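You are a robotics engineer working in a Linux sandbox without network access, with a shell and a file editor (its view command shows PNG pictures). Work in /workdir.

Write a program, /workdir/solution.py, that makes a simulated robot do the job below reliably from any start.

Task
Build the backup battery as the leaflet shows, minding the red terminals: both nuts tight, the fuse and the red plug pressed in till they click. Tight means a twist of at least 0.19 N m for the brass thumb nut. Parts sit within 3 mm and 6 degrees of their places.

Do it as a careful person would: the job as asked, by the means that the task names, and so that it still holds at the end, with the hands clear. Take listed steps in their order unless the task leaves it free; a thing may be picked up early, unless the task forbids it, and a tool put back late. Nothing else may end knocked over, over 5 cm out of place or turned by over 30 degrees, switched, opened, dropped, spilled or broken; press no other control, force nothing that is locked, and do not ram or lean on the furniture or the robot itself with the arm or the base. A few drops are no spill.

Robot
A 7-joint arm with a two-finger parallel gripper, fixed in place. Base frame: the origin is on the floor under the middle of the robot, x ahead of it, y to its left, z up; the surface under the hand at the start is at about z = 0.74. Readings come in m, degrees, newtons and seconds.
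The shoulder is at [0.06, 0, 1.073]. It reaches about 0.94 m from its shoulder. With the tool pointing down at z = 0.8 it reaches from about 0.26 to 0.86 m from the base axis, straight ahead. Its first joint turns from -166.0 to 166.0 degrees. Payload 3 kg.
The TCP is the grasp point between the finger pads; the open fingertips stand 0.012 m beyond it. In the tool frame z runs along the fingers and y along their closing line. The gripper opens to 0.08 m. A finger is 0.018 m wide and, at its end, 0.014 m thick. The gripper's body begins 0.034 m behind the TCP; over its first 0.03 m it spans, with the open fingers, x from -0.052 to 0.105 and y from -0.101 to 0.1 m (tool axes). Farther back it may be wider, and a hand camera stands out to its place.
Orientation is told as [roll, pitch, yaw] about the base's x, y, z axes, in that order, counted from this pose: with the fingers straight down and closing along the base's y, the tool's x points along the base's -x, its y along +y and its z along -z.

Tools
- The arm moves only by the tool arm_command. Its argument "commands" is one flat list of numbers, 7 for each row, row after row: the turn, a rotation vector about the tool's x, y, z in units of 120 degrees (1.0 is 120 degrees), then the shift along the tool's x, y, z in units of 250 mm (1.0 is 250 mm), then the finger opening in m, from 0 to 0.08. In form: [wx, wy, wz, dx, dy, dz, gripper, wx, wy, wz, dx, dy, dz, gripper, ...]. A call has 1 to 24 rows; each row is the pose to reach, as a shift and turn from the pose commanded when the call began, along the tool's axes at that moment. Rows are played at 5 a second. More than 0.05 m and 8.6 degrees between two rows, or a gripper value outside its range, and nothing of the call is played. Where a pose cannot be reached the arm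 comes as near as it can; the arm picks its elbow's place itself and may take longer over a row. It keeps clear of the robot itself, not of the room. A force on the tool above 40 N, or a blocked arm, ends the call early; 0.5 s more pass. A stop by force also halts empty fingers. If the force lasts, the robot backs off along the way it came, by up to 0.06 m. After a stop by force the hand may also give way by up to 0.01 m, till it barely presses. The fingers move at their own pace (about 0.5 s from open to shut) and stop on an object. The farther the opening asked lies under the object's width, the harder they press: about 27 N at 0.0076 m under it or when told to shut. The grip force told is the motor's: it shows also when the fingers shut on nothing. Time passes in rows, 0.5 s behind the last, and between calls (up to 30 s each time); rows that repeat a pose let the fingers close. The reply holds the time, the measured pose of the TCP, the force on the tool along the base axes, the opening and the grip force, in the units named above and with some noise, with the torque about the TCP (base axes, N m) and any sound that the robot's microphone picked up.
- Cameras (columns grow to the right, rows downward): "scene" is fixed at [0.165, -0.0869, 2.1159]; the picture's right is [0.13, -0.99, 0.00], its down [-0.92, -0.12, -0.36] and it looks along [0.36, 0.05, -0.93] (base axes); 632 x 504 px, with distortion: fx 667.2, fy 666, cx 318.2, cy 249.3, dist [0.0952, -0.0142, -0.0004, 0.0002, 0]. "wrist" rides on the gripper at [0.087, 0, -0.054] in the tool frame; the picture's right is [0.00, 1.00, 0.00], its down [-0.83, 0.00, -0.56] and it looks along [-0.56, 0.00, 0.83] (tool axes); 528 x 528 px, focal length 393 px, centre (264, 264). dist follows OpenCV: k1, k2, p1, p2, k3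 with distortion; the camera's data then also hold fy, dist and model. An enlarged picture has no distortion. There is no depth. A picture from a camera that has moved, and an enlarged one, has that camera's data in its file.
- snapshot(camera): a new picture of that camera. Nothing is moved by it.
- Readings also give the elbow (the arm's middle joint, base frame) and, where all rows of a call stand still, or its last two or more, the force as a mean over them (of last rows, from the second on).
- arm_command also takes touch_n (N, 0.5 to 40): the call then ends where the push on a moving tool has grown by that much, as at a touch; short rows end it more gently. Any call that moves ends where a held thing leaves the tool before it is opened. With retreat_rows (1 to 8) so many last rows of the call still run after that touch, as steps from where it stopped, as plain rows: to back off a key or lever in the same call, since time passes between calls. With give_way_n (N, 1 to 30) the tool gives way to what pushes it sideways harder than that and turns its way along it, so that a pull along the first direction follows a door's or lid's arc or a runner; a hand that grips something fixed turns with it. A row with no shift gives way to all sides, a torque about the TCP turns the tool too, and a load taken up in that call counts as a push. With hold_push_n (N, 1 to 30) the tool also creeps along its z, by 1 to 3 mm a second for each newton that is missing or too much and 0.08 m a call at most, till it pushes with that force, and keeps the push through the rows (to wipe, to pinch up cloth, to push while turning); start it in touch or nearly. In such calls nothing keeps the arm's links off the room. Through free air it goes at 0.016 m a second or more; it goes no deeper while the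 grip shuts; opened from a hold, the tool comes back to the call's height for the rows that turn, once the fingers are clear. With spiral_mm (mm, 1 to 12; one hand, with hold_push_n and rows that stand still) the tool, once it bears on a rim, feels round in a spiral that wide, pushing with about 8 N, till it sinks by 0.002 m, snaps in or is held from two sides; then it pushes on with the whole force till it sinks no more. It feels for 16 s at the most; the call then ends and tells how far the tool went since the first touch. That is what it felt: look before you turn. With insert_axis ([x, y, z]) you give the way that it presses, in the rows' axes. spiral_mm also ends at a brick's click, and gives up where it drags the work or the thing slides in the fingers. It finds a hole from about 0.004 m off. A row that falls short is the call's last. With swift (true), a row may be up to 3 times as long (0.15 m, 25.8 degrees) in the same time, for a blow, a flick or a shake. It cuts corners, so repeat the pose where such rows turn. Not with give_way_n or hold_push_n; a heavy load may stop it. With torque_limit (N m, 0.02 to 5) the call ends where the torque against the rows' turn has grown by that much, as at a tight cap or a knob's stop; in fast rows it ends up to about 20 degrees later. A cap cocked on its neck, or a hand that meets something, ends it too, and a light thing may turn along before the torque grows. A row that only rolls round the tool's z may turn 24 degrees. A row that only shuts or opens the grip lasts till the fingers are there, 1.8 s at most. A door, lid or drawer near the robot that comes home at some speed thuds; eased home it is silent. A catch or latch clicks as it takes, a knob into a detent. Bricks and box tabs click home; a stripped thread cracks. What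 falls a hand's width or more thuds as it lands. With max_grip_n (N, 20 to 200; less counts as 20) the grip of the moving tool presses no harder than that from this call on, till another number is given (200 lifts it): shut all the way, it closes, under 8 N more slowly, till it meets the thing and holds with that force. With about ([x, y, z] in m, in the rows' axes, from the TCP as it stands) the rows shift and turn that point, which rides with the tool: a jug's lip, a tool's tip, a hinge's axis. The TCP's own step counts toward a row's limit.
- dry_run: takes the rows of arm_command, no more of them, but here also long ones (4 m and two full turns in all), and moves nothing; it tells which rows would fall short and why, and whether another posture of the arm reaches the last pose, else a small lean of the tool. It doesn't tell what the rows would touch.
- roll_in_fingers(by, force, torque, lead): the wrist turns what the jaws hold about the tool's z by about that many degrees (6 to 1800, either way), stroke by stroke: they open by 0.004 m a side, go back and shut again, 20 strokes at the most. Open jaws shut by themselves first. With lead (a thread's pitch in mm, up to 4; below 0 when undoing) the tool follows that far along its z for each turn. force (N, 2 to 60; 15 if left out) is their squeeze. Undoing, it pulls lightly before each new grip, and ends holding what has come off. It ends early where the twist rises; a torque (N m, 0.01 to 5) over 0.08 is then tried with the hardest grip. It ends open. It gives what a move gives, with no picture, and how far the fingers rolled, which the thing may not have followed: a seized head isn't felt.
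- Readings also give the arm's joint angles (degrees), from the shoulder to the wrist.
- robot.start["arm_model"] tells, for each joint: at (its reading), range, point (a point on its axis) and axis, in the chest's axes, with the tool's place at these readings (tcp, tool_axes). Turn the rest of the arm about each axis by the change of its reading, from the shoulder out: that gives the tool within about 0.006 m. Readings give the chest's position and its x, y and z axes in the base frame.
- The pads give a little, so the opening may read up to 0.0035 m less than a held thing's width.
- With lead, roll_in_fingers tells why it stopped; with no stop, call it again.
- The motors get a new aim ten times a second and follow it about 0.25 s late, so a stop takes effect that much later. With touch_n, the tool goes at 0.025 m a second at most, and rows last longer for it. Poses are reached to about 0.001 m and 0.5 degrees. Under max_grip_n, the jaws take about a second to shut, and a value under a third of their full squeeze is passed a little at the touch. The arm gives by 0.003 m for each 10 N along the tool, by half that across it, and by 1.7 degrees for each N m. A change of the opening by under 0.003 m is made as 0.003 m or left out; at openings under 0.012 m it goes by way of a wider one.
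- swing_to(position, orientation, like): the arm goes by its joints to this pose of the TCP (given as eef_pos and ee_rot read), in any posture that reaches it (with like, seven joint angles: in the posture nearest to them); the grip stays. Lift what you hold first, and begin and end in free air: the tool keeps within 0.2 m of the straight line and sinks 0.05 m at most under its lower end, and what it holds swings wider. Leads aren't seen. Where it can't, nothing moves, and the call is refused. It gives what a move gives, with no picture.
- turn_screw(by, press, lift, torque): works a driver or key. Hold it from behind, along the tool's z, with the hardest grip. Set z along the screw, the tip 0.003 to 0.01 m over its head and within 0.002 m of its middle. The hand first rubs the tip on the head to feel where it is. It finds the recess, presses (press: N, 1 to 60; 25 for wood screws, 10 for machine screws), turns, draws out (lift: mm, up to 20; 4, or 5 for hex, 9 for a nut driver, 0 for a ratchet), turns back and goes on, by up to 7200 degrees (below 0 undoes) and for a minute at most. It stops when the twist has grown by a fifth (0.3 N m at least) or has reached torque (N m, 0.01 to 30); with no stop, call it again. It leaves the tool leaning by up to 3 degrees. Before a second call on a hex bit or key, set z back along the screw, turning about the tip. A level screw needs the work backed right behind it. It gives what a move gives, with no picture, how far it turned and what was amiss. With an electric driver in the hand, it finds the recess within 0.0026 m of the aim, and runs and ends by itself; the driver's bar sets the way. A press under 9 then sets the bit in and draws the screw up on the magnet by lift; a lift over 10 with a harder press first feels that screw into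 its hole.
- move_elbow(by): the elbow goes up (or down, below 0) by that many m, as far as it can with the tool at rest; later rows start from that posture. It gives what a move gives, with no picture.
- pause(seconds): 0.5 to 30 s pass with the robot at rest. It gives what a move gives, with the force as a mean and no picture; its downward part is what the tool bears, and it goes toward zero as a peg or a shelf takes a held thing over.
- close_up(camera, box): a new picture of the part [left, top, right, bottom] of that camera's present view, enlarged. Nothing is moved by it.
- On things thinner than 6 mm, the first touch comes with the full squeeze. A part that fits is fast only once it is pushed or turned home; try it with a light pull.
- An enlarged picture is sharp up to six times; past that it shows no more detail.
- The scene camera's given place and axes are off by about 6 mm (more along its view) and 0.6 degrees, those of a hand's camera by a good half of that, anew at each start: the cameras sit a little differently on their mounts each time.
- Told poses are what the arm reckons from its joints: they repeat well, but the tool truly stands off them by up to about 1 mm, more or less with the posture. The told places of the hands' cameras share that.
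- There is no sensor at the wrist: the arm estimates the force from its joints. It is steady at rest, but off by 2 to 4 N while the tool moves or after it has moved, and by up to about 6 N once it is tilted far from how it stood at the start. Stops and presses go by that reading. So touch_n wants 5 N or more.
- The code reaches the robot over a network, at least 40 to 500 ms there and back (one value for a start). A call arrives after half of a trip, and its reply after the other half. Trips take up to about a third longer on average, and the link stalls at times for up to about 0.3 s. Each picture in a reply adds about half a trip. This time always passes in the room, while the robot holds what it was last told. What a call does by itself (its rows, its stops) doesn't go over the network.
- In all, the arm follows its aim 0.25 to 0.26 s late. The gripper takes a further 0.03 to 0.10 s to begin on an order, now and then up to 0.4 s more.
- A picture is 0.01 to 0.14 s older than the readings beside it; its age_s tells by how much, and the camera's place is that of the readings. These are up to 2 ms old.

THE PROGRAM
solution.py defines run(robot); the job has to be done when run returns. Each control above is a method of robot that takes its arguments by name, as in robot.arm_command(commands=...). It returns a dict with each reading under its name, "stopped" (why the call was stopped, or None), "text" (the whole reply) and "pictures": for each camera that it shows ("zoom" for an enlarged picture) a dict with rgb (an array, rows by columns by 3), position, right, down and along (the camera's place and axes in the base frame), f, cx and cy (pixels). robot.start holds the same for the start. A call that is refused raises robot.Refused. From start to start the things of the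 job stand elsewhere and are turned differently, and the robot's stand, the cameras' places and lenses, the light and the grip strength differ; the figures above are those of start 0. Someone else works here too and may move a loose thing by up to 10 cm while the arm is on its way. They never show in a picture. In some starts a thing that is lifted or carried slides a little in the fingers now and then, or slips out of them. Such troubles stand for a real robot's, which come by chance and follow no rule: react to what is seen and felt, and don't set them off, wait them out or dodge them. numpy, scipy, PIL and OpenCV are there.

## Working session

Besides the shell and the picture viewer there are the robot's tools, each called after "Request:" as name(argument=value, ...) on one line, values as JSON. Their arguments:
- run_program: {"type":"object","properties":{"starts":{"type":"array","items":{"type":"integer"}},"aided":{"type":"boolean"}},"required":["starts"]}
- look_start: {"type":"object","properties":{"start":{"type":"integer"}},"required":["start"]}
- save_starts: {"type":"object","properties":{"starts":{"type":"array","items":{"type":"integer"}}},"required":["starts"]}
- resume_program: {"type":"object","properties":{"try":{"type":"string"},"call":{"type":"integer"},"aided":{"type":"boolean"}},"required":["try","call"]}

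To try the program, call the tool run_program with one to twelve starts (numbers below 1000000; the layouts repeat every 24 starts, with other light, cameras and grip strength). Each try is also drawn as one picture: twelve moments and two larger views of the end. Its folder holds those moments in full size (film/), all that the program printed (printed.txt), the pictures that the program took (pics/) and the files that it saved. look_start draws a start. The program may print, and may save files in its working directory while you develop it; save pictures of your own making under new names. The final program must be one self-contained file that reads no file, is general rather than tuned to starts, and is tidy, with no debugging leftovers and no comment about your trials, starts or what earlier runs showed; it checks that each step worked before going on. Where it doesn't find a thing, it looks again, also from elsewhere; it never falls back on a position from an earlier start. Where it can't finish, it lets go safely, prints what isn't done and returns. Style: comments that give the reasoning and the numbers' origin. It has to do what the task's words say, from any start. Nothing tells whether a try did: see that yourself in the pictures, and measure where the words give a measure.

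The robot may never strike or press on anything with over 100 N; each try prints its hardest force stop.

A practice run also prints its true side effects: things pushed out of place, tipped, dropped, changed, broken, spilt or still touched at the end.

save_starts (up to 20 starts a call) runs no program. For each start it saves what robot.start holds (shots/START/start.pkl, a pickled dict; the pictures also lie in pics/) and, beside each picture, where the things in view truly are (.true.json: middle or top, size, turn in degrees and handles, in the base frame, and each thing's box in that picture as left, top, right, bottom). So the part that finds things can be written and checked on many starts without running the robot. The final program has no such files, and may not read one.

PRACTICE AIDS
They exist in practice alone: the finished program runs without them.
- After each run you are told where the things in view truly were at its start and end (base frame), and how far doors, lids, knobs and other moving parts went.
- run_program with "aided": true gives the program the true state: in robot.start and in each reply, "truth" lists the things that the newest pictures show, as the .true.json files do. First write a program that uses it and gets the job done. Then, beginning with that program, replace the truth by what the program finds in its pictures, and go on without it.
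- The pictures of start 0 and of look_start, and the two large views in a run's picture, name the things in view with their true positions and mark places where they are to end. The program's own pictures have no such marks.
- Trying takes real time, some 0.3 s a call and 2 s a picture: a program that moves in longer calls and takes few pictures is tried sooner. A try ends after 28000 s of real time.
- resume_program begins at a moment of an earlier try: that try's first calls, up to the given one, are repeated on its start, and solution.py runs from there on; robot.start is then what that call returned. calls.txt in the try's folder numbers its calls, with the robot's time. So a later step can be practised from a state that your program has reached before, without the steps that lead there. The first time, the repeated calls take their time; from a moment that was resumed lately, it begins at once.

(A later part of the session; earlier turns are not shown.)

```bash
cd /workdir; cat src/f_hand.py src/c2_parts.py; cat exp/hooks.py exp/devrun.py exp/full.py exp/resume.py res.sh
```

```text
# ---------------------------------------------------------------- the hand and its clearance
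# In mm and in the tool's axes, from the robot's description and from pictures of the hand.

PAD_MIDDLE, PAD_HALF, TIP = 2.8, 9, 12
FINGER = Shape([block("black", 0, 7.25, 18, 14.5, -6.5, TIP), block("white", 0, 18.5, 21, 16, -34.5, -23.5),
                block("white", 0, -4.5, 21, 9, -20, 0).moved(pose(rx(32), (0, 15.5 * MM, -6.5 * MM)))])
PALM = Shape([block("white", 0, 0, 41, 202, -52, -34.5), block("white", 0, 0, 50, 204, -80, -52),
              block("white", 0, 0, 64, 204, -127, -80), block("black", -36, 0, 32, 36, -85, -46),
              block("black", 0, 0, 26, 26, -13, 13).moved(pose(ry(-34), (0.093, 0, -0.067))),  # the camera
              block("black", 0, 0, 64, 22, -7, 7).moved(pose(ry(-21), (0.054, 0, -0.085))),  # its strut
              block("white", 0, -45, 64, 92, -158, -112), peg("white", 0, 0, 98, -292, -112)])  # the last joint
# The wrist and the forearm, from the middle of the sixth joint: y is its axis, z the next or the last one's.
WRIST = Shape([block("white", -44, -5, 88, 100, -70, 50), peg("white", 0, 0, 96, -128, 55).moved(pose(rx(90)))])
FOREARM = Shape([block("white", 0, 82, 72, 56, -200, 0), peg("white", 0, 0, 112, -400, -160)])
TABLE_TOP = Thing("table", Shape([block("table", 0, 0, 3000, 3000, -100, 0)]), shift(z=TABLE))
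FAR = 30 * MM  # clearances are told up to this


def fingers(T, opening):
    return [Thing("finger", FINGER, T @ pose(rz(a)) @ shift(y=opening / 2)) for a in (0, 180)]


def hand(opening):
    return fingers(np.eye(4), opening) + [Thing("palm", PALM, np.eye(4))]


def placed_boxes(boxes, T):
    boxes = boxes @ np.swapaxes(T[..., None, :3, :3], -1, -2)
    boxes[..., 0, :] += T[..., None, :3, 3]
    return boxes


def boxes_of(things):
    return np.concatenate([placed_boxes(thing.shape.boxes, thing.T) for thing in things])


def clearance(poses, moving, fixed, sweep=(0, 0, 0), far=FAR):
    """For each pose, the least gap between the moving things (given in its axes), swept along a
    line, and the fixed ones. Two boxes and a sweep are apart along a normal of two of their edges."""
    poses = np.reshape(poses, (-1, 4, 4))
    sweep = np.broadcast_to(sweep, (len(poses), 3)) / 2
    moving, fixed = boxes_of(moving), boxes_of(fixed)
    first, second = np.triu_indices(7, 1)
    result = np.full(len(poses), far)
    for start in range(0, len(poses), 200):
        a, s = placed_boxes(moving, poses[start:start + 200]), sweep[start:start + 200]
        a[:, :, 0] += s[:, None]
        reach_a, reach_b = np.abs(a[:, :, 1:]).sum(2) + np.abs(s)[:, None] + far, np.abs(fixed[:, 1:]).sum(1)
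        around = ((fixed[:, 0] - reach_b < (a[:, :, 0] + reach_a).max((0, 1)))
                  & (fixed[:, 0] + reach_b > (a[:, :, 0] - reach_a).min((0, 1)))).all(1)
        b, reach_b = fixed[around], reach_b[around]
        i, j, k = np.nonzero((np.abs(a[:, :, None, 0] - b[:, 0]) < reach_a[:, :, None] + reach_b).all(-1))
        edges = np.concatenate([a[i, j, 1:], b[k, 1:], s[i, None]], 1)
        normals = np.cross(edges[:, first], edges[:, second])
        length = np.linalg.norm(normals, axis=2)
        gaps = np.abs(normals @ (a[i, j, 0] - b[k, 0])[..., None])[..., 0]
        gaps -= np.abs(normals @ edges.transpose(0, 2, 1)).sum(2)
        np.minimum.at(result, start + i, np.where(length > 1e-10, gaps / (length + 1e-20), -1).max(1))
    return result


# ---------------------------------------------------------------- grips
# For each part, the pairs of faces that the pads can take: the turn about the part's z from its y
# to the closing line, the width, the faces' breadth, their lower and upper ends, the heights to
# aim at (all mm), and a cost for the less handy pairs.

FACES = {
    "cell": [(0, 56, 27, 0, 87, (76, 55), 0), (90, 27, 56, 0, 87, (76, 50), 1)],
    "divider": [(0, 16, 2.6, 77, 100, (90,), 0), (90, 2.6, 16, 60, 100, (90,), 1), (0, 55, 2.6, 0, 75, (62,), 2)],
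    "link": [(90, 14, 14, 5, 25, (16, 18), 0), (0, 14, 14, 5, 25, (16,), 0)],
    "lid": [(90, 12, 46, 17, 40, (31,), 0), (0, 48, 12, 17, 40, (31,), 0.3), (0, 70, 40, 0, 16, (8,), 3)],
    "nut": [(a, 25, 12, 4, 17, (10,), 0) for a in (0, 45, 90, 135)],
    "fuse": [(0, 29, 9, 11, 31, (22,), 0), (90, 9, 27, 11, 31, (23,), 0.3)],
    "plug": [(0, 30, 7, 17, 36.5, (27,), 0), (90, 7, 28, 17, 36.5, (28,), 0.3)],
}


class Grips:
    """Tool poses in a part's axes, with the width between the pads and a cost."""

    SKEW = 8  # from this cost on a grip may turn the part, and only serves to move it on the table

    def __init__(self, poses, widths, costs):
        self.poses, self.widths, self.costs = np.reshape(poses, (-1, 4, 4)), np.array(widths), np.array(costs)

    def only(self, k):
        return Grips(self.poses[k], self.widths[[k]], [0])

    def __add__(self, other):
        return Grips(*(np.concatenate([a, b]) for a, b in zip(vars(self).values(), vars(other).values())))


def grips_on(name):
    """All round each pair of faces in steps of 6 degrees, with the pads on the middle or off it."""
    pad = np.array([(x, 0, z + PAD_MIDDLE) for x in np.linspace(-8.5, 8.5, 18) for z in np.linspace(-8.5, 8.5, 18)])
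    part, grips = [Thing(name, SHAPES[name], np.eye(4))], Grips([], [], [])
    for spin, width, breadth, low, high, heights, extra in FACES[name]:
        full = min(breadth, 2 * PAD_HALF) * min(high - low, 2 * PAD_HALF)
        poses, costs = [], []
        for flip, lean, height in itertools.product((0, 180), range(-180, 180, 6), heights):
            R, side = ry(lean) @ rz(flip) @ DOWN, np.sign(lean)
            offsets = [(back, 0) for back in (0, 3, 6)]
            if name == "link" and abs(lean) < 20:  # their seats are close to the studs
                offsets += itertools.product((0, 3, 6), (-4, 4))
            if breadth < 3:  # for a plate that lies flat the fingers go right down to the table
                offsets += [(0, side * (PAD_HALF * np.abs(R[0]).sum() - breadth / 2 + 0.6))] * (36 < abs(lean) < 100)
            elif breadth < 15 and 20 < abs(lean) < 160:  # the part lies low, and the tool leans over it
                offsets += [(0, side * aside) for aside in (4, 7, 9.5)]
            for back, aside in offsets:
                p = np.array([aside, 0, height]) - R[:, 2] * (PAD_MIDDLE + back)
                x, _, z = (pad @ R.T + p).T
                share = min(1, ((np.abs(x) < breadth / 2) & (z > low) & (z < high)).sum() / full)
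                if share > (0.02 if breadth < 3 and aside else 0.22):
                    poses.append(pose(rz(spin)) @ pose(R, p * MM))
                    costs.append(1.5 * (1 - share) + 0.05 * (back + abs(aside)) + 0.02 * abs(heights[0] - height))
        free = clearance(poses, hand((width + 4) * MM), part, far=2 * MM) > 1 * MM
        grips += Grips(np.array(poses)[free], [width * MM] * free.sum(), np.array(costs)[free] + extra)
    return grips


def pillar_grips():
    """Across either pillar of the frame, from its outer side; the lower, the less it tends to tip.
    The width is what lets the fingers pass the lid."""
    poses, costs = [], []
    for end, flip, lean, height in itertools.product((0, 180), (0, 180), range(0, 81, 5), (60, 85, 105, 115)):
        R = ry(lean) @ rz(flip) @ DOWN
        poses.append(pose(rz(end)) @ pose(R, (np.array([STUD_X + 1, 0, height]) - R[:, 2] * PAD_MIDDLE) * MM))
        costs.append(height / 60)
    return Grips(poses, [73 * MM] * len(poses), costs)


def skew_grips(part):
    """Level grips from all sides on the part's first solid as it lies, whatever faces the pads meet."""
    corners, poses, widths = apply(part.T, part.shape.solids[0].corners), [], []
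    for yaw, lean in itertools.product(range(0, 360, 10), range(-30, 46, 15)):
        R = rz(yaw) @ ry(lean) @ DOWN
        lowest = TABLE + part.lift + (PAD_HALF * np.abs(R[2]).sum() + 1.5) * MM
        pad = np.r_[corners.mean(0)[:2], max(corners[:, 2].max() - 10 * MM, lowest)]
        width = np.ceil(np.ptp(corners @ R[:, 1]) / (2 * MM)) * 2 * MM
        if width < 0.07:
            poses.append(inv(part.T) @ pose(R, pad - R[:, 2] * PAD_MIDDLE * MM))
            widths.append(width)
    return Grips(poses, widths, [Grips.SKEW] * len(poses))

# ---------------------------------------------------------------- the parts
# Sizes in mm, measured on enlarged pictures from several sides. Each part has its origin at the
# middle of its foot and stands as in the finished battery: x runs along the frame, to the right
# as the leaflet shows it, and y to the back, away from the label.

PITCH = 30.6  # from cell to cell: 27 of cell and a gap of 3.6 for the divider
STUD_X = 68.8
POST_Y = 18
FLOOR, RIB_TOP, PILLAR_TOP, STUD_TOP = 8.5, 23, 128.8, 163
DISC_TOP, POST_TOP = 91, 101  # on a cell
LID_TOP, FUSE_SEAT, PLUG_SEAT, SOCKET_X = 16, 28, 30, 36  # on the lid
BLADE, PIN = 10.2, 12  # what the fuse and the plug sink in by
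LEAD = 1  # of the studs' thread
SIDES = (-1, 1)

SHAPES = {
    "frame": Shape(
        [block("grey", 0, 0, 189.6, 99.6, 0, FLOOR), block("label", 0, -32.4, 80.5, 0.1, 12.6, 36.3)]
        + [block("grey", s * STUD_X, 0, 17.6, 64.6, FLOOR, PILLAR_TOP) for s in SIDES]
        + [peg("steel", s * STUD_X, 0, 5.8, PILLAR_TOP, STUD_TOP, top=1) for s in SIDES]
        + [block("grey", 0, s * 30.45, 120, 3.7, FLOOR, 42.5) for s in SIDES]
        + [block("grey", k * PITCH, 0, 2.2, 57.2, FLOOR, RIB_TOP) for k in (-1, 0, 1)]),
    "cell": Shape(
        [block("blue", 0, 0, 27, 56, 0, 84), block("white", 0, 0, 27, 56, 84, 88, top=1),
         peg("red", 0, POST_Y, 17, 88, DISC_TOP), peg("black", 0, -POST_Y, 17, 88, DISC_TOP)]
        + [peg("steel", 0, s * POST_Y, 6, DISC_TOP, POST_TOP, top=1) for s in SIDES]),
    "divider": Shape([block("green", 0, 0, 2.5, 55, 0, 73.4), block("green", 0, 0, 2.5, 16, 73.4, 100)]),
    "link": Shape(
        [block("orange", 0, 0, 14, 14, 3.9, 26, top=1.5), block("copper", 0, 0, 44.6, 14, 0, 3.9)],
        [hole(s * PITCH / 2, 0, 8, z, facing) for s in SIDES for z, facing in ((3.9, 1), (0, -1))]),
    "lid": Shape(
        [block("black", 0, 0, 171.8, 69.9, 0, LID_TOP), block("silver", 0, 0, 12, 48, LID_TOP, 42, top=2),
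         block("silver", -SOCKET_X, 0, 14, 36, LID_TOP, FUSE_SEAT), peg("steel", SOCKET_X, 0, 22, LID_TOP, PLUG_SEAT)]
        + [peg(colour, s * 50, 26, 12, LID_TOP, 21.6) for s, colour in zip(SIDES, ("red", "black"))]
        + [peg(colour, s * 1.5 * PITCH, POST_Y, 16, -24, 0) for s, colour in zip(SIDES, ("red", "black"))],
        [hole(s * STUD_X, 0, 7.7, LID_TOP) for s in SIDES]
        + [slot(-SOCKET_X, 0, 4.2, 23.3, FUSE_SEAT), hole(SOCKET_X, 0, 14, PLUG_SEAT)]),
    "nut": Shape([peg("brass", 0, 0, 25, 4, 17), peg("brass", 0, 0, 17.5, 0, 4)], [hole(0, 0, 6.7, 17), hole(0, 0, 6.7, 0, -1)]),
    "fuse": Shape([block("yellow", 0, 0, 9, 29, BLADE, 32.1, top=1),
                   block("steel", 0, 0, 2.7, 22, 0, BLADE, foot=0.9)]),
    "plug": Shape([block("red", 0, 0, 7, 30, 15.8, 37.6, foot=1.4, top=1.4), peg("red", 0, 0, 20, PIN, 15.8),
                   peg("red", 0, 0, 11.8, 0, PIN, foot=1.15)]),
    # The wooden aids: a holder for fuse and plug, the dividers' rack, a rail and a stand.
    "holder": Shape([block("wood", 0, 0, 90, 44, 0, 16)], [slot(-24, 0, 6.1, 25, 16), slot(24, 0, 13.7, 13.7, 16)]),
    "rack": Shape([block("wood", 0, 0, 120, 72, 0, 6)]
                  + [block("wood", 40 * k + 5 * s, 0, 6, 72, 6, 30) for k in (-1, 0, 1) for s in SIDES]),
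    "rail": Shape([block("wood", 0, 0, 120, 60, 0, 6)] + [block("wood", 0, 7 * s, 120, 6, 6, 14) for s in SIDES]),
    "stand": Shape([block("wood", 0, 0, 170, 80, 0, 6)] + [block("wood", 79 * s, 0, 6, 80, 6, 31.6) for s in SIDES]),
}

STOCK = dict(cell=4, lid=1, divider=3, fuse=1, plug=1, link=3, stand=1, rail=1, holder=1, rack=1, nut=2)
RACK_SLOTS = [shift(40 * MM * k, 0, 6 * MM) for k in (-1, 0, 1)]

# The ways that things may lie: the frame and the aids are never upset; a part lies on one of
# the large faces of its hull, or stands.
STANDING = np.eye(3)[None]
RESTS = dict.fromkeys(("frame", "holder", "rack", "rail", "stand"), STANDING)
RESTS.update({name: np.concatenate([STANDING, shape.rests]) for name, shape in SHAPES.items() if name not in RESTS})
RESTS["nut"] = np.array([np.eye(3), rx(180), rx(90)])

# The turns that leave a part looking and fitting the same.
TWINS = {name: [pose(rz(a)) for a in range(0, 360, step)] for name, step in dict(
    cell=360, lid=360, divider=180, link=180, fuse=180, plug=180, nut=45).items()}


def nearest_twin(name, T, other):
    return min((T @ twin for twin in TWINS[name]), key=lambda twin: gap(twin, other)[1])
@after(Planner,'plan')
def _(s,parts,seat):
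    t=time.time();r=yield
    if not r: log('plan',seat.label,'NONE %.1fs'%(time.time()-t));return
    part,g,st=r
    A=part.T@g.poses[0];B=st.T@g.poses[0]
    log('plan',seat.label,'at',part.middle,'w',g.widths[0]*1e3,'tcp',g.poses[0][:3,3]*1e3,'lean %.0f>%.0f'%(angle_between(A[:3,2],-UP),angle_between(B[:3,2],-UP)),'seat' if st.seat else f'table {st.T[:3,3]}','%.1fs'%(time.time()-t))
@after(Planner,'replan')
def _(s,seat,regrip):
    st=yield
    log('replan',regrip,'seat' if st.seat else f'table {st.T[:3,3]}')
LAST={}
@after(Bench,'locate')
def _(s,*a,**k):
    LAST['locate']=yield
_adjust=adjust
def adjust(*a,**k):
    LAST['adjust']=r=_adjust(*a,**k);return r
@after(Bench,'shows')
def _(s,*a):
    LAST['shows']=yield
@after(Bench,'look')
def _(s,*a,**k):
    LAST['views']=yield
@after(Bench,'inspect')
def _(s,part):
    old=part.T;yield
    log('  inspect',np.array(LAST['locate']),six(inv(old)@part.T),'lift %.1f tilt %.0f'%(part.lift*1e3,angle_between(part.T[:3,2],UP)));save(part.views,[part],s.things,'insp')
@after(Bench,'sight_load')
def _(s,views):
    old=s.in_hand;yield
    log('  load %.2f'%s.load_edges,six(inv(old)@s.in_hand),'g',s.arm.opening,s.arm.state['grip_force'])
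    if len(views)==1: save(views,[s.load()],s.things,'load')
@after(Bench,'sight_battery')
def _(s,views,closely=()):
    old=s.built[0].T;e=yield
    log('  battery %.2f'%e,six(inv(old)@s.built[0].T));save(views,s.built+views[0].cover[2:],s.things,'bat')
@after(Bench,'recover')
def _(s,thing):
    old=thing.middle;log('  recover',thing.name,old,'shows',LAST.get('shows'))
    if 'views' in LAST: save(LAST['views'],[t for t in s.things if t.name!='leaflet'],s.things,'lost')
    yield
    log('  found',thing.middle,np.array(LAST['locate']),'lift %.1f tilt %.0f'%(thing.lift*1e3,angle_between(thing.T[:3,2],UP)))
    if thing.views: save(thing.views,[thing],s.things,'found')
@after(Job,'sits')
def _(s,part,seat,stop=0):
    r=yield
    if not r or part in s.bench.things: log('  sits' if r else '  SITS NOT',six(inv(seat_pose(seat,s.bench.built))@nearest_twin(part.name,part.T,seat_pose(seat,s.bench.built))))
@after(Job,'verify')
def _(s,part,seat,stop=0):
    r=yield
    log('VERIFY',seat.label,r,'%.2f'%LAST['adjust'],'%.2f'%LAST['shows'][0]);save(LAST['views'],[part],s.bench.things,'ver')
@after(Job,'slide')
def _(s,g,way):
    A=s.bench.built[0].T@g.poses[0];log('SLIDE',way*1e3,'tcp',g.poses[0][:3,3]*1e3,'lean %.0f'%angle_between(A[:3,2],-UP));yield
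    log('  slid',s.slid*1e3)
@after(Job,'place')
def _(s,seat):
    checkpoint(s,str(s.done));yield
@after(Arm,'roll')
def _(s,angles,jaws=None,**o):
    r=yield
    if o: log('   tight?',not r,s.state['torque'][2],s.state['wrist_force'])
@after(Bench,'survey')
def _(b):
    yield
    log('mount',six(b.optics.mount),'grip',b.arm.state['grip_force'])
    for t in b.things: log('   ',versus(t,[]))
import os,pickle,time,sys,traceback,copy
exec(open('/workdir/exp/dev.py').read())
np.set_printoptions(precision=2,suppress=True,linewidth=170)
START=os.getcwd().split('start')[-1]
LOG=open('log.txt','w');T0=time.time();J=[None];NV=[0]
def log(*a): print(f'[{J[0].arm.robot.n if J[0] else 0:4d} {J[0].arm.state["t"] if J[0] else 0:6.1f}]',*a,file=LOG,flush=True)
_print=print
def print(*a,**k):
    if not k: log('PRINT',*a)
    _print(*a,**k)
class Counting:
    def __init__(s,r,start=None,n=0): s.r=r;s.start=start or r.start;s.n=n;s.Refused=r.Refused;s.truth=s.start.get('truth')
    def __getattr__(s,k):
        def f(**a):
            try: r=getattr(s.r,k)(**a)
            except s.Refused as e: log('   REFUSED',k,str(e)[:200],a if k=='swing_to' else '',J[0].arm.q,J[0].arm.T[:3,3]);raise
            s.n+=1
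            if r.get('truth'): s.truth=r['truth']
            extra=[l for l in r['text'].split('\n') if l.split(':')[0] not in KNOWN] if k not in('snapshot','close_up') else []
            if r.get('stopped') or extra: log('   !',k,str(r.get('stopped'))[:110],'F',r.get('wrist_force'),'g',r.get('opening'),r.get('heard'),[e for e in extra if not e.startswith('stopped')])
            return r
        return f
KNOWN={'t','eef_pos','ee_rot','wrist_force','mean force','torque','opening','grip_force','joint angles','elbow','chest position','chest axes',"joints allow a turn about the tool's z of",'truth','stops so far'}
def six(D): return f'{D[:3,3]*1e3}mm {np.degrees(rotvec_of(D[:3,:3]))}deg'
def after(cls,name):
    def deco(f):
        old=getattr(cls,name)
        def new(self,*a,**k):
            pre=f(self,*a,**k)
            if pre is not None: next(pre)
            r=old(self,*a,**k)
            if pre is not None:
                try: pre.send(r)
                except StopIteration: pass
            return r
        setattr(cls,name,new)
    return deco
def save(views,things,others,tag):
    NV[0]+=1;n=f'v{J[0].arm.robot.n:04d}_{tag}'
    cv2.imwrite(n+'.jpg',np.hstack([draw(v,things,others) for v in views[:2]])[...,::-1])
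def pic(v): return dict(rgb=v.rgb,position=v.told[:3,3],right=v.told[:3,0],down=v.told[:3,1],along=v.told[:3,2],f=v.f,cx=v.middle[0],cy=v.middle[1])
def checkpoint(job,tag):
    b=job.bench
    pickle.dump(dict(n=job.arm.robot.n,start=job.arm.robot.start,mount=b.optics.mount,white=b.optics.white,margin=b.margin,
      things=[(t.name,t.T,t.shape.size,[(pic(v),[c.T for c in v.cover[:2]]) for v in t.views[:3]] if t not in b.built else []) for t in b.things],built=[b.things.index(t) for t in b.built],asked=job.arm.asked,aim=job.arm.aim),open(f'cp_{tag}.pkl','wb'))
    log('checkpoint',tag,'real',round(time.time()-T0))
def restore(robot,path):
    c=pickle.load(open(path,'rb'));job=Job(Counting(robot,c['start'],c['n']));b=job.bench;J[0]=job
    b.optics.mount,b.optics.white,b.margin=c['mount'],c['white'],c['margin']
    for name,T,size,views in c['things']:
        b.things.append(Thing(name,SHAPES.get(name) or Shape([block("table",0,29,size[0]/MM,60,0,305)]),T))
        b.things[-1].views=[View(p,b.optics,[Thing('finger',FINGER,T) for T in cov]) for p,cov in views]
    b.built=[b.things[k] for k in c['built']];job.arm.asked=c['asked']
    if robot.start is not c['start']: job.arm.call('pause',c['aim'],seconds=.5)
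    return job
_run=run
_Job=Job
def Job(robot):
    J[0]=_Job(robot if isinstance(robot,Counting) else Counting(robot));return J[0]
def run(robot):
    try: _run(robot)
    except Exception: log(traceback.format_exc());_print('CRASH',traceback.format_exc()[-300:])
    log('END real',round(time.time()-T0))
def _resume(robot):
    job=restore(robot,f'/workdir/runs/{RES[0]}/cp_{RES[1]}.pkl');job.done=RES[1];job.bench.survey=lambda:None
    return job
def Job(robot): return _resume(robot)
#!/bin/sh
# res.sh RUN CP : build a program that goes on from that checkpoint; prints the call number
echo "RES=('$1',$2)" > /workdir/tmp/res.py
cd /workdir && python3 build.py exp/devrun.py exp/hooks.py exp/full.py tmp/res.py exp/resume.py $3 && python3 -c "
import pickle;print('call',pickle.load(open('runs/$1/cp_$2.pkl','rb'))['n'])"
```

```bash
cd /workdir; cat exp/full.py; sed -n '/checkpoint 11/,$p' runs/030_start24/log.txt | cut -c1-200 | head -70; echo ------; sed -n '/checkpoint 14/,$p' runs/030_start26/log.txt | cut -c1-220 | head -90
```

```text
_run=run
_Job=Job
def Job(robot):
    J[0]=_Job(robot if isinstance(robot,Counting) else Counting(robot));return J[0]
def run(robot):
    try: _run(robot)
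    except Exception: log(traceback.format_exc());_print('CRASH',traceback.format_exc()[-300:])
    log('END real',round(time.time()-T0))
[ 696  996.6] checkpoint 11 real 977
[ 696  996.6] plan the left nut at [0.59 0.02 0.75] w 25.0 tcp [-0.   -0.92 18.75] lean 6>6 seat 3.0s
[ 701 1004.8]   inspect [0.76 0.78] [-0.02  0.11  0.  ]mm [-0.    0.    2.34]deg lift -0.0 tilt 0
[ 711 1017.5]   load 0.81 [-0.45  0.22 -0.34]mm [-0.08 -0.05 -0.13]deg g 0.0236 41.7
[ 716 1023.3]   load 0.77 [-0.28 -1.46 -0.28]mm [-0.49 -0.04 -0.02]deg g 0.0236 42.2
[ 716 1023.3]   battery 0.67 [ 0.52 -0.08  0.02]mm [ 0.15 -0.05 -0.27]deg
[ 719 1026.3]   load 0.78 [0.12 0.13 0.07]mm [ 0.17  0.01 -0.1 ]deg g 0.0236 42.2
[ 719 1026.3]   battery 0.53 [-0.03 -0.45  0.12]mm [-0.14  0.08 -0.41]deg
[ 724 1030.8]   load 0.83 [-0.06  0.14 -0.2 ]mm [-0.36 -0.16 -0.04]deg g 0.0236 41.7
[ 729 1035.3]   battery 0.64 [-0.3   0.13 -0.05]mm [ 0.11 -0.07  0.36]deg
[ 729 1035.3]   sits [-0.51  0.69  7.  ]mm [0.17 0.24 0.07]deg
[ 729 1035.3] VERIFY the left nut True 0.79 0.96
[ 734 1044.7]   battery 0.62 [-0.18  0.31 -1.04]mm [0.12 0.07 0.3 ]deg
[ 865 1268.9] PRINT the left nut: the nut doesn't run down
[ 871 1273.6]   battery 0.55 [-0.52 -2.21 -0.35]mm [-0.23 -0.02 -1.03]deg
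[ 937 1375.3] PRINT the left nut: the nut doesn't run down
[ 943 1380.0]   battery 0.51 [-0.36 -1.73 -0.21]mm [-0.06 -0.02 -0.8 ]deg
[1009 1481.5] PRINT the left nut: the nut doesn't run down
[1011 1484.0] PRINT Given up: the left nut isn't fast.
[1012 1485.5] PRINT Not done: the left nut, the right nut, the fuse, the plug.
[1012 1485.5] END real 1842
------
[ 805 1221.1] checkpoint 14 real 1507
[ 805 1221.1] plan the plug at [ 0.61 -0.43  0.75] w 30.0 tcp [12.16  0.   27.87] lean 36>72 seat 0.4s
[ 810 1227.8]   inspect [0.88 0.65] [-0.07 -0.44 -0.22]mm [-1.09 -0.    0.35]deg lift -0.0 tilt 108
[ 820 1242.7]   load 0.68 [ 0.37  0.18 -0.83]mm [ 0.1  -0.91  0.13]deg g 0.0289 37.1
[ 824 1250.5]   load 0.59 [-0.14 -0.68  0.39]mm [ 0.37 -0.32  0.3 ]deg g 0.0289 36.8
[ 824 1250.5]   battery 0.43 [-1.17  0.06  0.62]mm [0.01 0.2  0.05]deg
[ 827 1253.8]   load 0.74 [ 0.87 -0.06  0.57]mm [-0.16 -1.99 -0.2 ]deg g 0.0289 37.9
[ 827 1253.8]   battery 0.43 [-2.16  0.67 -0.4 ]mm [ 0.04 -0.17  0.03]deg
[ 832 1259.0]    ! arm_command stopped in row 1: the force on the tool changed by as much as was asked; the commanded pose now lies on the ro F [0.3, 0.7, -1.1] g 0.0289 None []
[ 835 1261.2]   load 0.75 [ 0.15 -0.22  0.31]mm [-0.2  -0.09  0.27]deg g 0.0289 36.8
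[ 835 1261.2]   battery 0.42 [ 1.26  0.08 -0.31]mm [ 0.03  0.05 -0.08]deg
[ 840 1266.3]    ! arm_command stopped in row 1: the force on the tool changed by as much as was asked; the commanded pose now lies on the ro F [1.0, 2.0, -0.4] g 0.0289 None []
[ 843 1268.5]   load 0.77 [-0.15 -0.11 -0.13]mm [-0.12 -0.05 -0.01]deg g 0.0289 37.2
[ 843 1268.5]   battery 0.41 [ 0.1  -0.04 -0.12]mm [-0.01 -0.01 -0.1 ]deg
[ 850 1275.6]    ! arm_command stopped in row 1: the force on the tool changed by as much as was asked; the commanded pose now lies on the ro F [0.4, 1.7, -1.3] g 0.0289 None []
[ 853 1277.8]   load 0.75 [0.35 0.26 0.11]mm [ 0.38 -0.32  0.44]deg g 0.0289 36.7
[ 853 1277.8]   battery 0.42 [-0.29  0.23 -0.17]mm [-0.02  0.02  0.03]deg
[ 856 1280.9]    ! arm_command stopped in row 1: the force on the tool changed by as much as was asked; the commanded pose now lies on the ro F [0.3, 0.8, -0.8] g 0.0289 None []
[ 859 1283.1]   load 0.43 [ 0.17 -0.09  0.19]mm [-0.12 -0.13  0.08]deg g 0.0289 36.4
[ 859 1283.1]   battery 0.44 [ 0.5  -0.15 -0.41]mm [-0.02  0.02  0.09]deg
[ 868 1292.3]    ! arm_command stopped in row 1: the force on the tool changed by as much as was asked; the commanded pose now lies on the ro F [0.0, 1.3, -1.0] g 0.0289 None []
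[ 871 1294.5]   load 0.59 [-0.03  0.11 -0.12]mm [-0.01  0.13 -0.25]deg g 0.0289 36.7
[ 871 1294.5]   battery 0.43 [0.02 0.03 0.2 ]mm [ 0.01 -0.01  0.  ]deg
[ 880 1303.5]    ! arm_command stopped in row 1: the force on the tool changed by as much as was asked; the commanded pose now lies on the ro F [1.0, 1.6, -1.4] g 0.0289 None []
[ 882 1306.8] PRINT the plug: it won't go in
[ 882 1306.8] PRINT the plug: there is no place for the plug as it is held
[ 882 1306.8] PRINT the plug: there is no place for the plug as it is held
[ 882 1306.8] PRINT the plug: there is no place for the plug as it is held
[ 882 1306.8] PRINT the plug: there is no place for the plug as it is held
[ 882 1306.8] PRINT the plug: there is no place for the plug as it is held
[ 882 1306.8] PRINT the plug: there is no place for the plug as it is held
[ 882 1306.8] PRINT the plug: there is no place for the plug as it is held
[ 882 1306.8] PRINT the plug: there is no place for the plug as it is held
[ 882 1306.8] PRINT the plug: there is no place for the plug as it is held
[ 882 1306.8] PRINT the plug: there is no place for the plug as it is held
[ 882 1306.8] PRINT the plug: there is no place for the plug as it is held
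[ 882 1306.8] PRINT the plug: there is no place for the plug as it is held
[ 882 1306.8] PRINT the plug: there is no place for the plug as it is held
[ 882 1306.8] PRINT Given up: the plug isn't in its place.
[ 883 1306.8]    ! arm_command stopped in row 6: the force on the tool changed by as much as was asked; the commanded pose now lies on the ro F [1.4, 0.5, -1.2] g 0.0289 None []
[ 887 1346.5] PRINT Not done: the plug.
[ 887 1346.5] END real 1692
```

```bash
cd /workdir; cat src/d_view.py src/e_search.py
```

```text
# ---------------------------------------------------------------- pictures

class Optics:
    """What all pictures of the hand camera share."""

    def __init__(self):
        self.mount = np.eye(4)  # the camera's true pose in the axes of its told one
        self.white = None  # the colour of the table top


class View:
    """One picture of the hand camera. cover is what rode with the hand: the fingers and their load."""

    CELL = 2  # colours are judged on squares of this many pixels

    def __init__(self, picture, optics, cover=()):
        self.rgb, self.optics, self.cover = picture["rgb"], optics, list(cover)
        self.size = np.array(self.rgb.shape[1::-1])
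        axes = np.array([picture["right"], picture["down"], picture["along"]], float).T
        self.told = pose(Rotation.from_matrix(axes).as_matrix(), picture["position"])
        self.f, self.middle = float(picture["f"]), np.array([picture["cx"], picture["cy"]], float)
        self.depth = self.claim = None

    @property
    def camera(self):
        return self.told @ self.optics.mount

    @property
    def eye(self):
        return self.camera[:3, 3]

    def pixels(self, local):
        """Points in the camera's axes -> pixels; a pixel's middle is at its number + 0.5."""
        return local[..., :2] / np.maximum(local[..., 2:], 1e-3) * self.f + self.middle

    def project(self, points):
        return self.pixels(apply(inv(self.camera), points))

    def rays(self, uv):
        """Rays through pixels, in the base frame, scaled to unit depth."""
        xy = (np.asarray(uv, float) - self.middle) / self.f
        return np.concatenate([xy, np.ones_like(xy[..., :1])], -1) @ self.camera[:3, :3].T

    def inside(self, uv, border=0.0):
        return ((uv >= border) & (uv < self.size - border)).all(-1)

    @cached_property
    def likeness(self):
        """For each of the SURFACES, how much likelier each square is under it than at large: -1 to 1."""
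        colours = cv2.resize(self.rgb.astype(np.float32), tuple(self.size // self.CELL), interpolation=cv2.INTER_AREA)
        q = np.log(colours / self.optics.white + 0.05)
        x = np.stack([q[..., 0] - q[..., 1], q[..., 2] - q[..., 1], q.max(-1)], -1)
        densities = []
        for _, middle, spread, (uv, ul, vl) in SURFACES.values():
            root = np.linalg.cholesky(np.outer(spread, spread) * [[1, uv, ul], [uv, 1, vl], [ul, vl, 1]])
            densities.append((1 + (((x - middle) @ inv(root).T) ** 2).sum(-1) / 3) ** -3 / np.prod(np.diag(root)))
        mixture = np.tensordot([s[0] for s in SURFACES.values()], densities, 1)
        likeness = (np.clip(np.log(densities / mixture), -2, 2) / 2).astype(np.float32)
        glare = (colours[..., 0] > 245) & (colours[..., 1] > 215)  # any glossy face may mirror a lamp
        for name in GLOSSY:
            likeness[SURFACE_NUMBER[name], glare] = 0.4
        return likeness

    def paint(self, things):
        """Note where the known things stand in the picture, and how well they explain it there."""
        self.depth = np.full(self.likeness.shape[1:], np.inf, np.float32)
        self.claim = np.zeros_like(self.depth)
        for thing in self.cover + list(things):
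            self.add(thing)

    def add(self, thing):
        eye = apply(inv(thing.T), self.eye)
        for solid in thing.shape.solids:
            uv = self.project(apply(thing.T, solid.corners)) / self.CELL
            (u0, v0), (u1, v1) = np.clip([uv.min(0), uv.max(0) + 1], 0, self.depth.shape[::-1]).astype(int)
            if u1 > u0 and v1 > v0:
                grid = (np.stack(np.meshgrid(np.arange(u0, u1), np.arange(v0, v1)), -1) + 0.5) * self.CELL
                toward = self.rays(grid) @ (thing.T[:3, :3] @ solid.normals.T) + 1e-12
                t = (solid.offsets - solid.normals @ eye) / toward
                enter, leave = np.where(toward < 0, t, 0).max(-1), np.where(toward > 0, t, np.inf).min(-1)
                area = np.s_[v0:v1, u0:u1]
                front = (enter < leave) & (enter < self.depth[area])
                self.depth[area][front] = enter[front]
                self.claim[area][front] = self.likeness[SURFACE_NUMBER[solid.colour]][area][front].clip(0)

    def lookup(self, local):
        """For points in the camera's axes: their squares' numbers, and which are in plain sight."""
        uv = self.pixels(local) / self.CELL
        rows, columns = self.depth.shape
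        u, v = uv[..., 0], uv[..., 1]
        inside = (u >= 0) & (u < columns) & (v >= 0) & (v < rows)
        square = np.where(inside, v.astype(int) * columns + u.astype(int), 0)
        return square, inside & (local[..., 2] < self.depth.ravel()[square] + 3 * MM)

    @cached_property
    def smooth(self):
        # The root evens out the contrast between dark and bright parts.
        return cv2.GaussianBlur(np.sqrt((self.rgb.astype(np.float32) + 4) / 255), (0, 0), 0.8)

    def steps(self, uv, normal, reach, count=4):
        """The strongest colour steps on short lines through uv: their offsets (px) and strengths."""
        offsets = np.arange(-reach - 2, reach + 3.0)
        line = uv[:, None] + offsets[:, None] * normal[:, None] - 0.5
        profile = 0
        for aside in (-2, 0, 2):
            at = (line + aside * normal[:, None, ::-1] * (1, -1)).astype(np.float32)
            profile = profile + cv2.remap(self.smooth, at[..., 0], at[..., 1], cv2.INTER_LINEAR,
                                          borderMode=cv2.BORDER_REPLICATE) / 3
        slope = np.linalg.norm(profile[:, 2:] - profile[:, :-2], axis=2)
        before, here, after = slope[:, :-2], slope[:, 1:-1], slope[:, 2:]
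        peak = np.where((here > before) & (here >= after), here, 0)
        place = offsets[2:-2] + 0.5 * (before - after) / np.minimum(before - 2 * here + after, -1e-6)
        best = np.argsort(-peak, axis=1)[:, :count]
        return np.take_along_axis(place, best, 1), np.take_along_axis(peak, best, 1)


# ---------------------------------------------------------------- fitting edges

def hidden(points, eye, others):
    """Which points lie behind one of the other things."""
    result = np.zeros(len(points), bool)
    rays, distance = unit(points - eye), np.linalg.norm(points - eye, axis=1)
    for other in others:
        near = (np.linalg.norm(np.cross(rays, other.middle - eye), axis=1) < other.shape.radius) & ~result
        if near.any():
            depth = other.shape.cast(apply(inv(other.T), eye), rays[near] @ other.T[:3, :3])[0]
            result[near] = depth < distance[near] - MM
    return result


class Outline:
    """The edges of a thing that one view should show, and the steps found within reach (m) of them."""

    FAINT = 0.02  # a step this small is about three times the pictures' grain

    def __init__(self, thing, view, reach, others, count=400):
        shape, T, self.view = thing.shape, thing.T, view
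        self.scale = np.linalg.norm(thing.middle - view.eye) / view.f  # m per pixel
        self.points = np.zeros((0, 3))
        if not view.inside(view.project(thing.middle), -shape.radius / self.scale):
            return
        edge, share = shape.visible_edges(apply(inv(T), view.eye), max(3 * self.scale, 20 * shape.radius / count))
        world = apply(T, shape.edge_points(edge, share))
        keep = view.inside(view.project(world), 4)
        keep[keep] = ~hidden(world[keep], view.eye, view.cover + [o for o in others if o is not thing])
        if keep.sum() < 5:
            return
        self.edge, self.share = edge[keep], share[keep]
        self.points, self.uv = shape.edge_points(self.edge, self.share), view.project(world[keep])
        along = unit(shape.ends[self.edge, 1] - shape.ends[self.edge, 0])
        self.normal = unit(view.project(apply(T, self.points + along * 0.1 * MM)) - self.uv)[:, ::-1] * (1, -1)
        self.found, strength = view.steps(self.uv, self.normal, int(np.clip(reach / self.scale, 3, 60)))
        strength = np.where(strength > 0.15 * strength[:, :1], strength, 0)
        self.strength = strength ** 2 / (strength ** 2 + (2 * self.FAINT) ** 2) * (strength > self.FAINT)
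        self.strength *= self.colouring(thing)

    def colouring(self, thing):
        """How well the colours beside each step suit its edge, 0.2 to 1: where the thing lies they
        should be its own, but for glare, and beyond its outline they should be others."""
        view, shape = self.view, thing.shape
        expected, beside = [], []
        for aside in (-2.5, 2.5):
            rays = view.rays(self.uv + aside * self.normal) @ thing.T[:3, :3]
            depth, solid, _ = shape.cast(apply(inv(thing.T), view.eye), rays)
            expected.append(np.where(np.isfinite(depth), shape.layers[solid], -1)[:, None])
            at = self.uv[:, None] + (self.found[..., None] + aside) * self.normal[:, None]
            beside.append(np.clip(at // view.CELL, 0, view.size // view.CELL - 1).astype(int).T[::-1])
        fits = []
        for own, other, (v, u) in zip(expected, expected[::-1], beside):
            fits.append(np.where(own >= 0, np.clip(0.85 + 0.5 * view.likeness[own, v.T, u.T], 0.45, 1),
                                 np.clip(1.2 - 0.75 * view.likeness[other, v.T, u.T], 0.45, 1)))
        return np.where(self.edge[:, None] < shape.n_solid_edges, fits[0] * fits[1], np.maximum(*fits))

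    def moved(self, local):
        """How far (m) the edges have gone along their lines, with the thing at local in the camera's axes."""
        return ((self.view.pixels(apply(local, self.points)) - self.uv) * self.normal).sum(1) * self.scale

    def match(self, moved, spread):
        """The way (m) from each edge to its likeliest step, and the belief in that."""
        spread = max(spread, 0.7 * self.scale)
        way = self.found * self.scale - moved[:, None]
        belief = self.strength / (1 + (way / spread) ** 2 / 2) ** 2
        best = belief.argmax(1)[:, None]
        return np.take_along_axis(way, best, 1)[:, 0], np.take_along_axis(belief, best, 1)[:, 0]


# How far a fit may plausibly move a thing: turns (degrees), then shifts (mm).
ANYHOW = (15, 15, 15, 10, 10, 10)
ON_TABLE = (0.01, 0.01, 15, 10, 10, 0.01)
MOUNT_SLACK = (0.5, 0.5, 0.5, 4, 4, 4)  # as the camera's data are said to be off


def adjust(things, views, others, spreads, slack, axes=np.eye(3), calibrate=False):
    """Move the things as one piece till their edges lie on those in the views, from coarse spreads (mm)
    to fine; slack counts along the axes. With calibrate each moves by itself, and the camera's mount is
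    fitted too. Returns the share of the edges that were found."""
    optics = views[0].optics
    pivots = [pose(axes, thing.middle) for thing in (things if calibrate else things[:1])]
    pieces = [k * calibrate for k in range(len(things))]
    slack = np.reshape([MOUNT_SLACK if calibrate else (1e-6,) * 6] + [slack] * len(pivots), (-1, 2, 3))
    stiffness = (slack * [[np.pi / 180], [MM]]).ravel() ** -2.0
    x, mount = np.zeros(len(stiffness)), optics.mount
    rests = [inv(pivots[k]) @ thing.T for k, thing in zip(pieces, things)]
    probes = [nudge(e) for e in np.eye(6) * 1e-5]
    for spread in np.array(spreads) * MM:
        terms = []
        for (k, thing, rest), view in itertools.product(zip(pieces, things, rests), views):
            outline = Outline(thing, view, 3 * spread, others)
            if len(outline.points):
                C, A = inv(view.camera), thing.T @ inv(rest)
                J = [outline.moved(inv(p) @ C @ thing.T) for p in probes]
                J += [outline.moved(C @ A @ p @ rest) for p in probes]
                # Neighbouring edge points err alike, so one view counts as 30 points at most.
                weight = min(1, 30 / len(outline.points)) / ((0.2 * MM) ** 2 + (0.6 * outline.scale) ** 2)
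                terms.append((thing, outline, np.array(J).T / 1e-5, np.r_[0:6, 6 * k + 6:6 * k + 12], weight))
        for _ in range(4):
            H, b, beliefs = np.diag(stiffness), -stiffness * x, [np.zeros(10)]
            for thing, outline, J, columns, weight in terms:
                way, belief = outline.match(outline.moved(inv(outline.view.camera) @ thing.T), spread)
                H[np.ix_(columns, columns)] += weight * J.T @ (J * belief[:, None])
                b[columns] += weight * J.T @ (belief * way)
                beliefs.append(belief)
            x += np.linalg.solve(H, b)
            optics.mount = mount @ nudge(x[:6]) if calibrate else mount
            for k, thing, rest in zip(pieces, things, rests):
                thing.T = pivots[k] @ nudge(x[6 * k + 6:6 * k + 12]) @ rest
    return float(np.concatenate(beliefs).mean())


# ---------------------------------------------------------------- finding things

def agreement(shape, poses, views, rivals=1.0, only=SURFACES):
    """For each pose, the area (m^2, over the views) whose colours speak for it less the area that
    speaks against it, and the whole area that would show. What the things painted into the views
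    explain is taken off, unless rivals is 0. Only the named surfaces count."""
    points, layer, shown = shape.patches
    shown = shown * np.isin(layer, [SURFACE_NUMBER[name] for name in only])
    score, area = np.zeros(len(poses)), np.zeros(len(poses))
    for view in views:
        local = inv(view.camera) @ poses
        R, t = local[:, :3, :3], local[:, :3, 3]
        toward = -((R @ shape.centre + t)[:, None] @ R)[:, 0]
        placed = points @ R.transpose(0, 2, 1) + t[:, None]
        square, seen = view.lookup(placed)
        nearness = placed[..., 2].mean() / placed[..., 2].clip(0.02)  # what is nearer covers more pixels
        weight = shown[(toward @ DIRECTIONS.T).argmax(1)] * seen * nearness ** 2
        fit = view.likeness.ravel()[layer * view.depth.size + square] - rivals * view.claim.ravel()[square]
        score += (weight * fit.clip(-1)).sum(1)
        area += weight.sum(1)
    return score, area


def orient(thing, views):
    """Turn the thing end for end if its marks show better that way. Tells whether they did."""
    ways = thing.T @ pose(np.array([rz(0), rz(180)]))
    marks = agreement(thing.shape, ways, views, rivals=0, only=MARKS)[0]
    turned = thing.name != "plug" and marks[1] > marks[0]
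    thing.T = ways[int(turned)]
    return turned


def nearest_views(views, point, count):
    """The views that show the point from nearest by, as far as it is in plain sight."""
    def merit(view):
        local = apply(inv(view.camera), point + 25 * MM * spiral(12))
        return view.lookup(local)[1].mean() ** 2 * view.f / np.linalg.norm(local[0])
    return sorted(views, key=merit, reverse=True)[:count]


def leads(shape, views, grid, allowed):
    """Places in the grid, best first, where all views that see them show the colour of the shape's first solid."""
    votes, voters = np.zeros(grid.shape[:3]), np.full(grid.shape[:3], 0.7)
    for view in views:
        square, seen = view.lookup(apply(inv(view.camera), grid[allowed]))
        votes[allowed] += seen * (view.likeness[shape.layers[0]] - view.claim).clip(0).ravel()[square]
        voters[allowed] += seen
    step = grid[1, 0, 0, 0] - grid[0, 0, 0, 0]
    evidence = ndimage.gaussian_filter((votes / voters) ** 2, max(0.6, 0.2 * shape.radius / step), mode="constant")
    evidence *= allowed
    peaks = (evidence == ndimage.maximum_filter(evidence, 2 * int(0.7 * shape.radius / step) + 1)) & (evidence > 0.02)
    return grid[peaks][np.argsort(-evidence[peaks])]


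def laid(shape, R, xy, lift):
    """Poses with these turns, the middle over xy and the lowest point lift above the table."""
    height = TABLE + lift - (R[:, 2] @ shape.tips.T).min(1)
    return pose(R, np.column_stack([xy, height]) - R @ shape.centre)


def search(shape, views, lead, rng, rests):
    """Poses near the lead that the colours agree with, best first: random poses on the rests to begin
    with, then the best of them, of as many rests as may be, are each improved by ever smaller changes.
    Only one in three may leave the table."""
    n, chains, brood = 3000, 18, 24
    rest = rng.integers(len(rests), size=n)
    R = turn(rng.uniform(-np.pi, np.pi, (n, 1)) * UP) @ rests[rest]
    xy = lead[:2] + rng.normal(size=(n, 2)) * 0.35 * shape.radius
    lift = (lead[2] - TABLE + (R[:, 2] @ shape.tips.T).min(1) + rng.normal(size=n) * 5 * MM).clip(0)
    free = rng.random(n) < 1 / 3
    lift *= free
    order = np.argsort(-agreement(shape, laid(shape, R, xy, lift), views)[0])[:100]
    kind = (2 * rest + free)[order]
    best = order[np.argsort(np.tril(kind == kind[:, None]).sum(1), kind="stable")[:chains]]
    for size in np.geomspace(1, 0.1, 14):
        R, xy, lift, free = (np.repeat(a[best], brood, 0) for a in (R, xy, lift, free))
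        change = rng.normal(size=(len(R), 6)) * size * (rng.random((len(R), 6)) < (0.3, 0.3, 0.7, 0.7, 0.7, 0.3))
        change[::brood] = 0
        R = turn(change[:, :3] * 0.3) @ R
        xy, lift = xy + change[:, 3:5] * 0.2 * shape.radius, (lift + change[:, 5] * 0.2 * shape.radius).clip(0) * free
        score = agreement(shape, laid(shape, R, xy, lift), views)[0]
        best = score.reshape(chains, brood).argmax(1) + brood * np.arange(chains)
    return laid(shape, R, xy, lift)[best[np.argsort(-score[best])]]


def search_held(load, views, tool, rng):
    """Poses of a part between the pads that the colours agree with, best first. It may have slid
    along them and swivelled round the closing line."""
    chains, brood, scale = 6, 40, (0.25, 5 * MM, 7 * MM)

    def poses(x):
        slid = pose(turn(x[:, :1] * (0, 1, 0)), x[:, 1:2] * (1, 0, 0) + x[:, 2:] * UP)
        return tool @ shift(z=6 * MM) @ slid @ shift(z=-6 * MM) @ inv(tool) @ load.T

    low, high = (-1, -12 * MM, -8 * MM), (1, 12 * MM, 20 * MM)  # farther, and the pads would have lost it
    x = (rng.normal(size=(1500, 3)) * scale * (1.6, 1, 1) + (0, 0, 4 * MM)).clip(low, high)
    x = x[np.argsort(-agreement(load.shape, poses(x), views)[0])[:chains]]
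    for size in np.geomspace(0.5, 0.05, 8):
        change = rng.normal(size=(chains * brood, 3)) * scale * size
        change[::brood] = 0
        x = (np.repeat(x, brood, 0) + change).clip(low, high)
        score = agreement(load.shape, poses(x), views)[0].reshape(chains, brood)
        x = x[score.argmax(1) + brood * np.arange(chains)]
    return poses(x[np.argsort(-score.max(1))])


def rested(thing, rests, lift=0.0):
    """The pose of the thing put flat on the nearest of its rests, lift over the table, and the turn that takes."""
    up = rests[(rests[:, 2] @ thing.T[2, :3]).argmax(), 2]
    R = tipping(thing.T[:3, :3] @ up, UP) @ thing.T[:3, :3]
    return laid(thing.shape, R[None], thing.middle[None, :2], lift)[0], angle_between(up, thing.T[2, :3])


def settle(thing, views, others, rests, spreads):
    """Fit the thing's edges, freely and, if that may be so, as lying flat on the table or on what is
    under its middle. Returns the share of its edges that were found."""
    others = [other for other in others if other is not thing]
    free = adjust([thing], views, others, spreads, ANYHOW)
    under = min([other.shape.cast(apply(inv(other.T), thing.middle), -other.T[2:3, :3])[0][0] for other in others] + [1])
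    floor = max(0, thing.middle[2] - under - TABLE) if thing.lift > 3 * MM else 0
    T, tilt = rested(thing, rests, floor)
    if tilt < 25 and -10 * MM < thing.lift - floor < 5 * MM:
        flat = thing.at(T)
        found = adjust([flat], views, others, spreads[-3:], ON_TABLE)
        if found > 0.93 * free:
            thing.T = flat.T
            return found
    thing.T = shift(z=max(0, -thing.lift - 1 * MM)) @ thing.T
    return free


def white_of(views):
    """The table top fills most of the pictures and is their brightest wide surface."""
    pixels = np.concatenate([view.rgb[::4, ::4].reshape(-1, 3) for view in views]).astype(np.float32)
    low, high = np.percentile(pixels[:, 1], (65, 95))
    return np.median(pixels[(pixels[:, 1] >= low) & (pixels[:, 1] <= high)], 0)


def table_margin(views, places):
    """How far inside the table's outline each of a grid of places lies."""
    votes = np.zeros(places.shape[:2])
    for view in views:
        square, seen = view.lookup(apply(inv(view.camera), places))
        bare = view.likeness[[SURFACE_NUMBER["table"], SURFACE_NUMBER["shadow"]]].max(0).ravel()[square] > -0.1
        votes += seen * np.where(bare, 1, -1)
    regions = ndimage.label(ndimage.binary_opening(votes > 0, iterations=2))[0]
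    top = regions == np.bincount(regions[regions > 0]).argmax()
    sides = ConvexHull(places[top][:, :2]).equations
    return -(places[..., :2] @ sides[:, :2].T + sides[:, 2]).max(-1)


def landmarks(views):
    """Points in space that two of the views both show."""
    sift, features, points = cv2.SIFT_create(1500), [], [np.zeros((0, 3))]
    for view in views:
        keys, looks = sift.detectAndCompute(cv2.cvtColor(view.rgb, cv2.COLOR_RGB2GRAY), None)
        if len(keys) > 2:
            features.append((view.eye, unit(view.rays([np.add(k.pt, 0.5) for k in keys])), looks))
    for (a, rays_a, looks_a), (b, rays_b, looks_b) in itertools.combinations(features, 2):
        pairs = [(m.queryIdx, m.trainIdx) for m, second in cv2.BFMatcher().knnMatch(looks_a, looks_b, k=2)
                 if m.distance < 0.8 * second.distance]
        i, j = np.array(pairs, int).reshape(-1, 2).T
        u, v = rays_a[i], rays_b[j]
        n = np.cross(u, v)
        s, t = ((np.cross(b - a, w) * n).sum(1, keepdims=True) / ((n * n).sum(1, keepdims=True) + 1e-12)
                for w in (v, u))
        meet = (np.linalg.norm(a + s * u - b - t * v, axis=1) < 6 * MM) & (np.linalg.norm(n, axis=1) > 0.14)
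        points.append((a + s * u)[meet & (np.minimum(s, t)[:, 0] > 0.1)])
    return np.concatenate(points)


def find_leaflet(views):
    """The leaflet, an A3 card that leans back by 30 degrees, from the print on it: a list of one or none."""
    points = landmarks(views)
    points = points[(points[:, 2] > TABLE + 0.015) & (points[:, 2] < TABLE + 0.27)]
    if len(points) < 20:
        return []
    attitudes = turn(np.radians(np.arange(0, 360, 0.5))[:, None] * UP) @ rx(-30)
    depths = np.sort(attitudes[:, :, 1] @ points.T, axis=1)
    counts = np.array([np.searchsorted(d, d + 8 * MM) - np.arange(len(d)) for d in depths])
    k, first = np.unravel_index(counts.argmax(), counts.shape)
    if counts[k, first] < 20:
        return []
    R, local = attitudes[k], points @ attitudes[k]
    local = local[np.abs(local[:, 1] - depths[k, first] - 4 * MM) < 4.1 * MM]
    left, right = np.percentile(local[:, 0], (1, 99))
    middle = R @ ((left + right) / 2, np.median(local[:, 1]), 0)
    # The print spans 385 mm; what wasn't seen of it may lie on either side. The stand is behind the card.
    width = 425 + max(0, 385 - (right - left) / MM)
    return [Thing("leaflet", Shape([block("table", 0, 29, width, 60, 0, 305)]),
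                  pose(R, middle + R[:, 2] * (TABLE - middle[2]) / R[2, 2]))]
```

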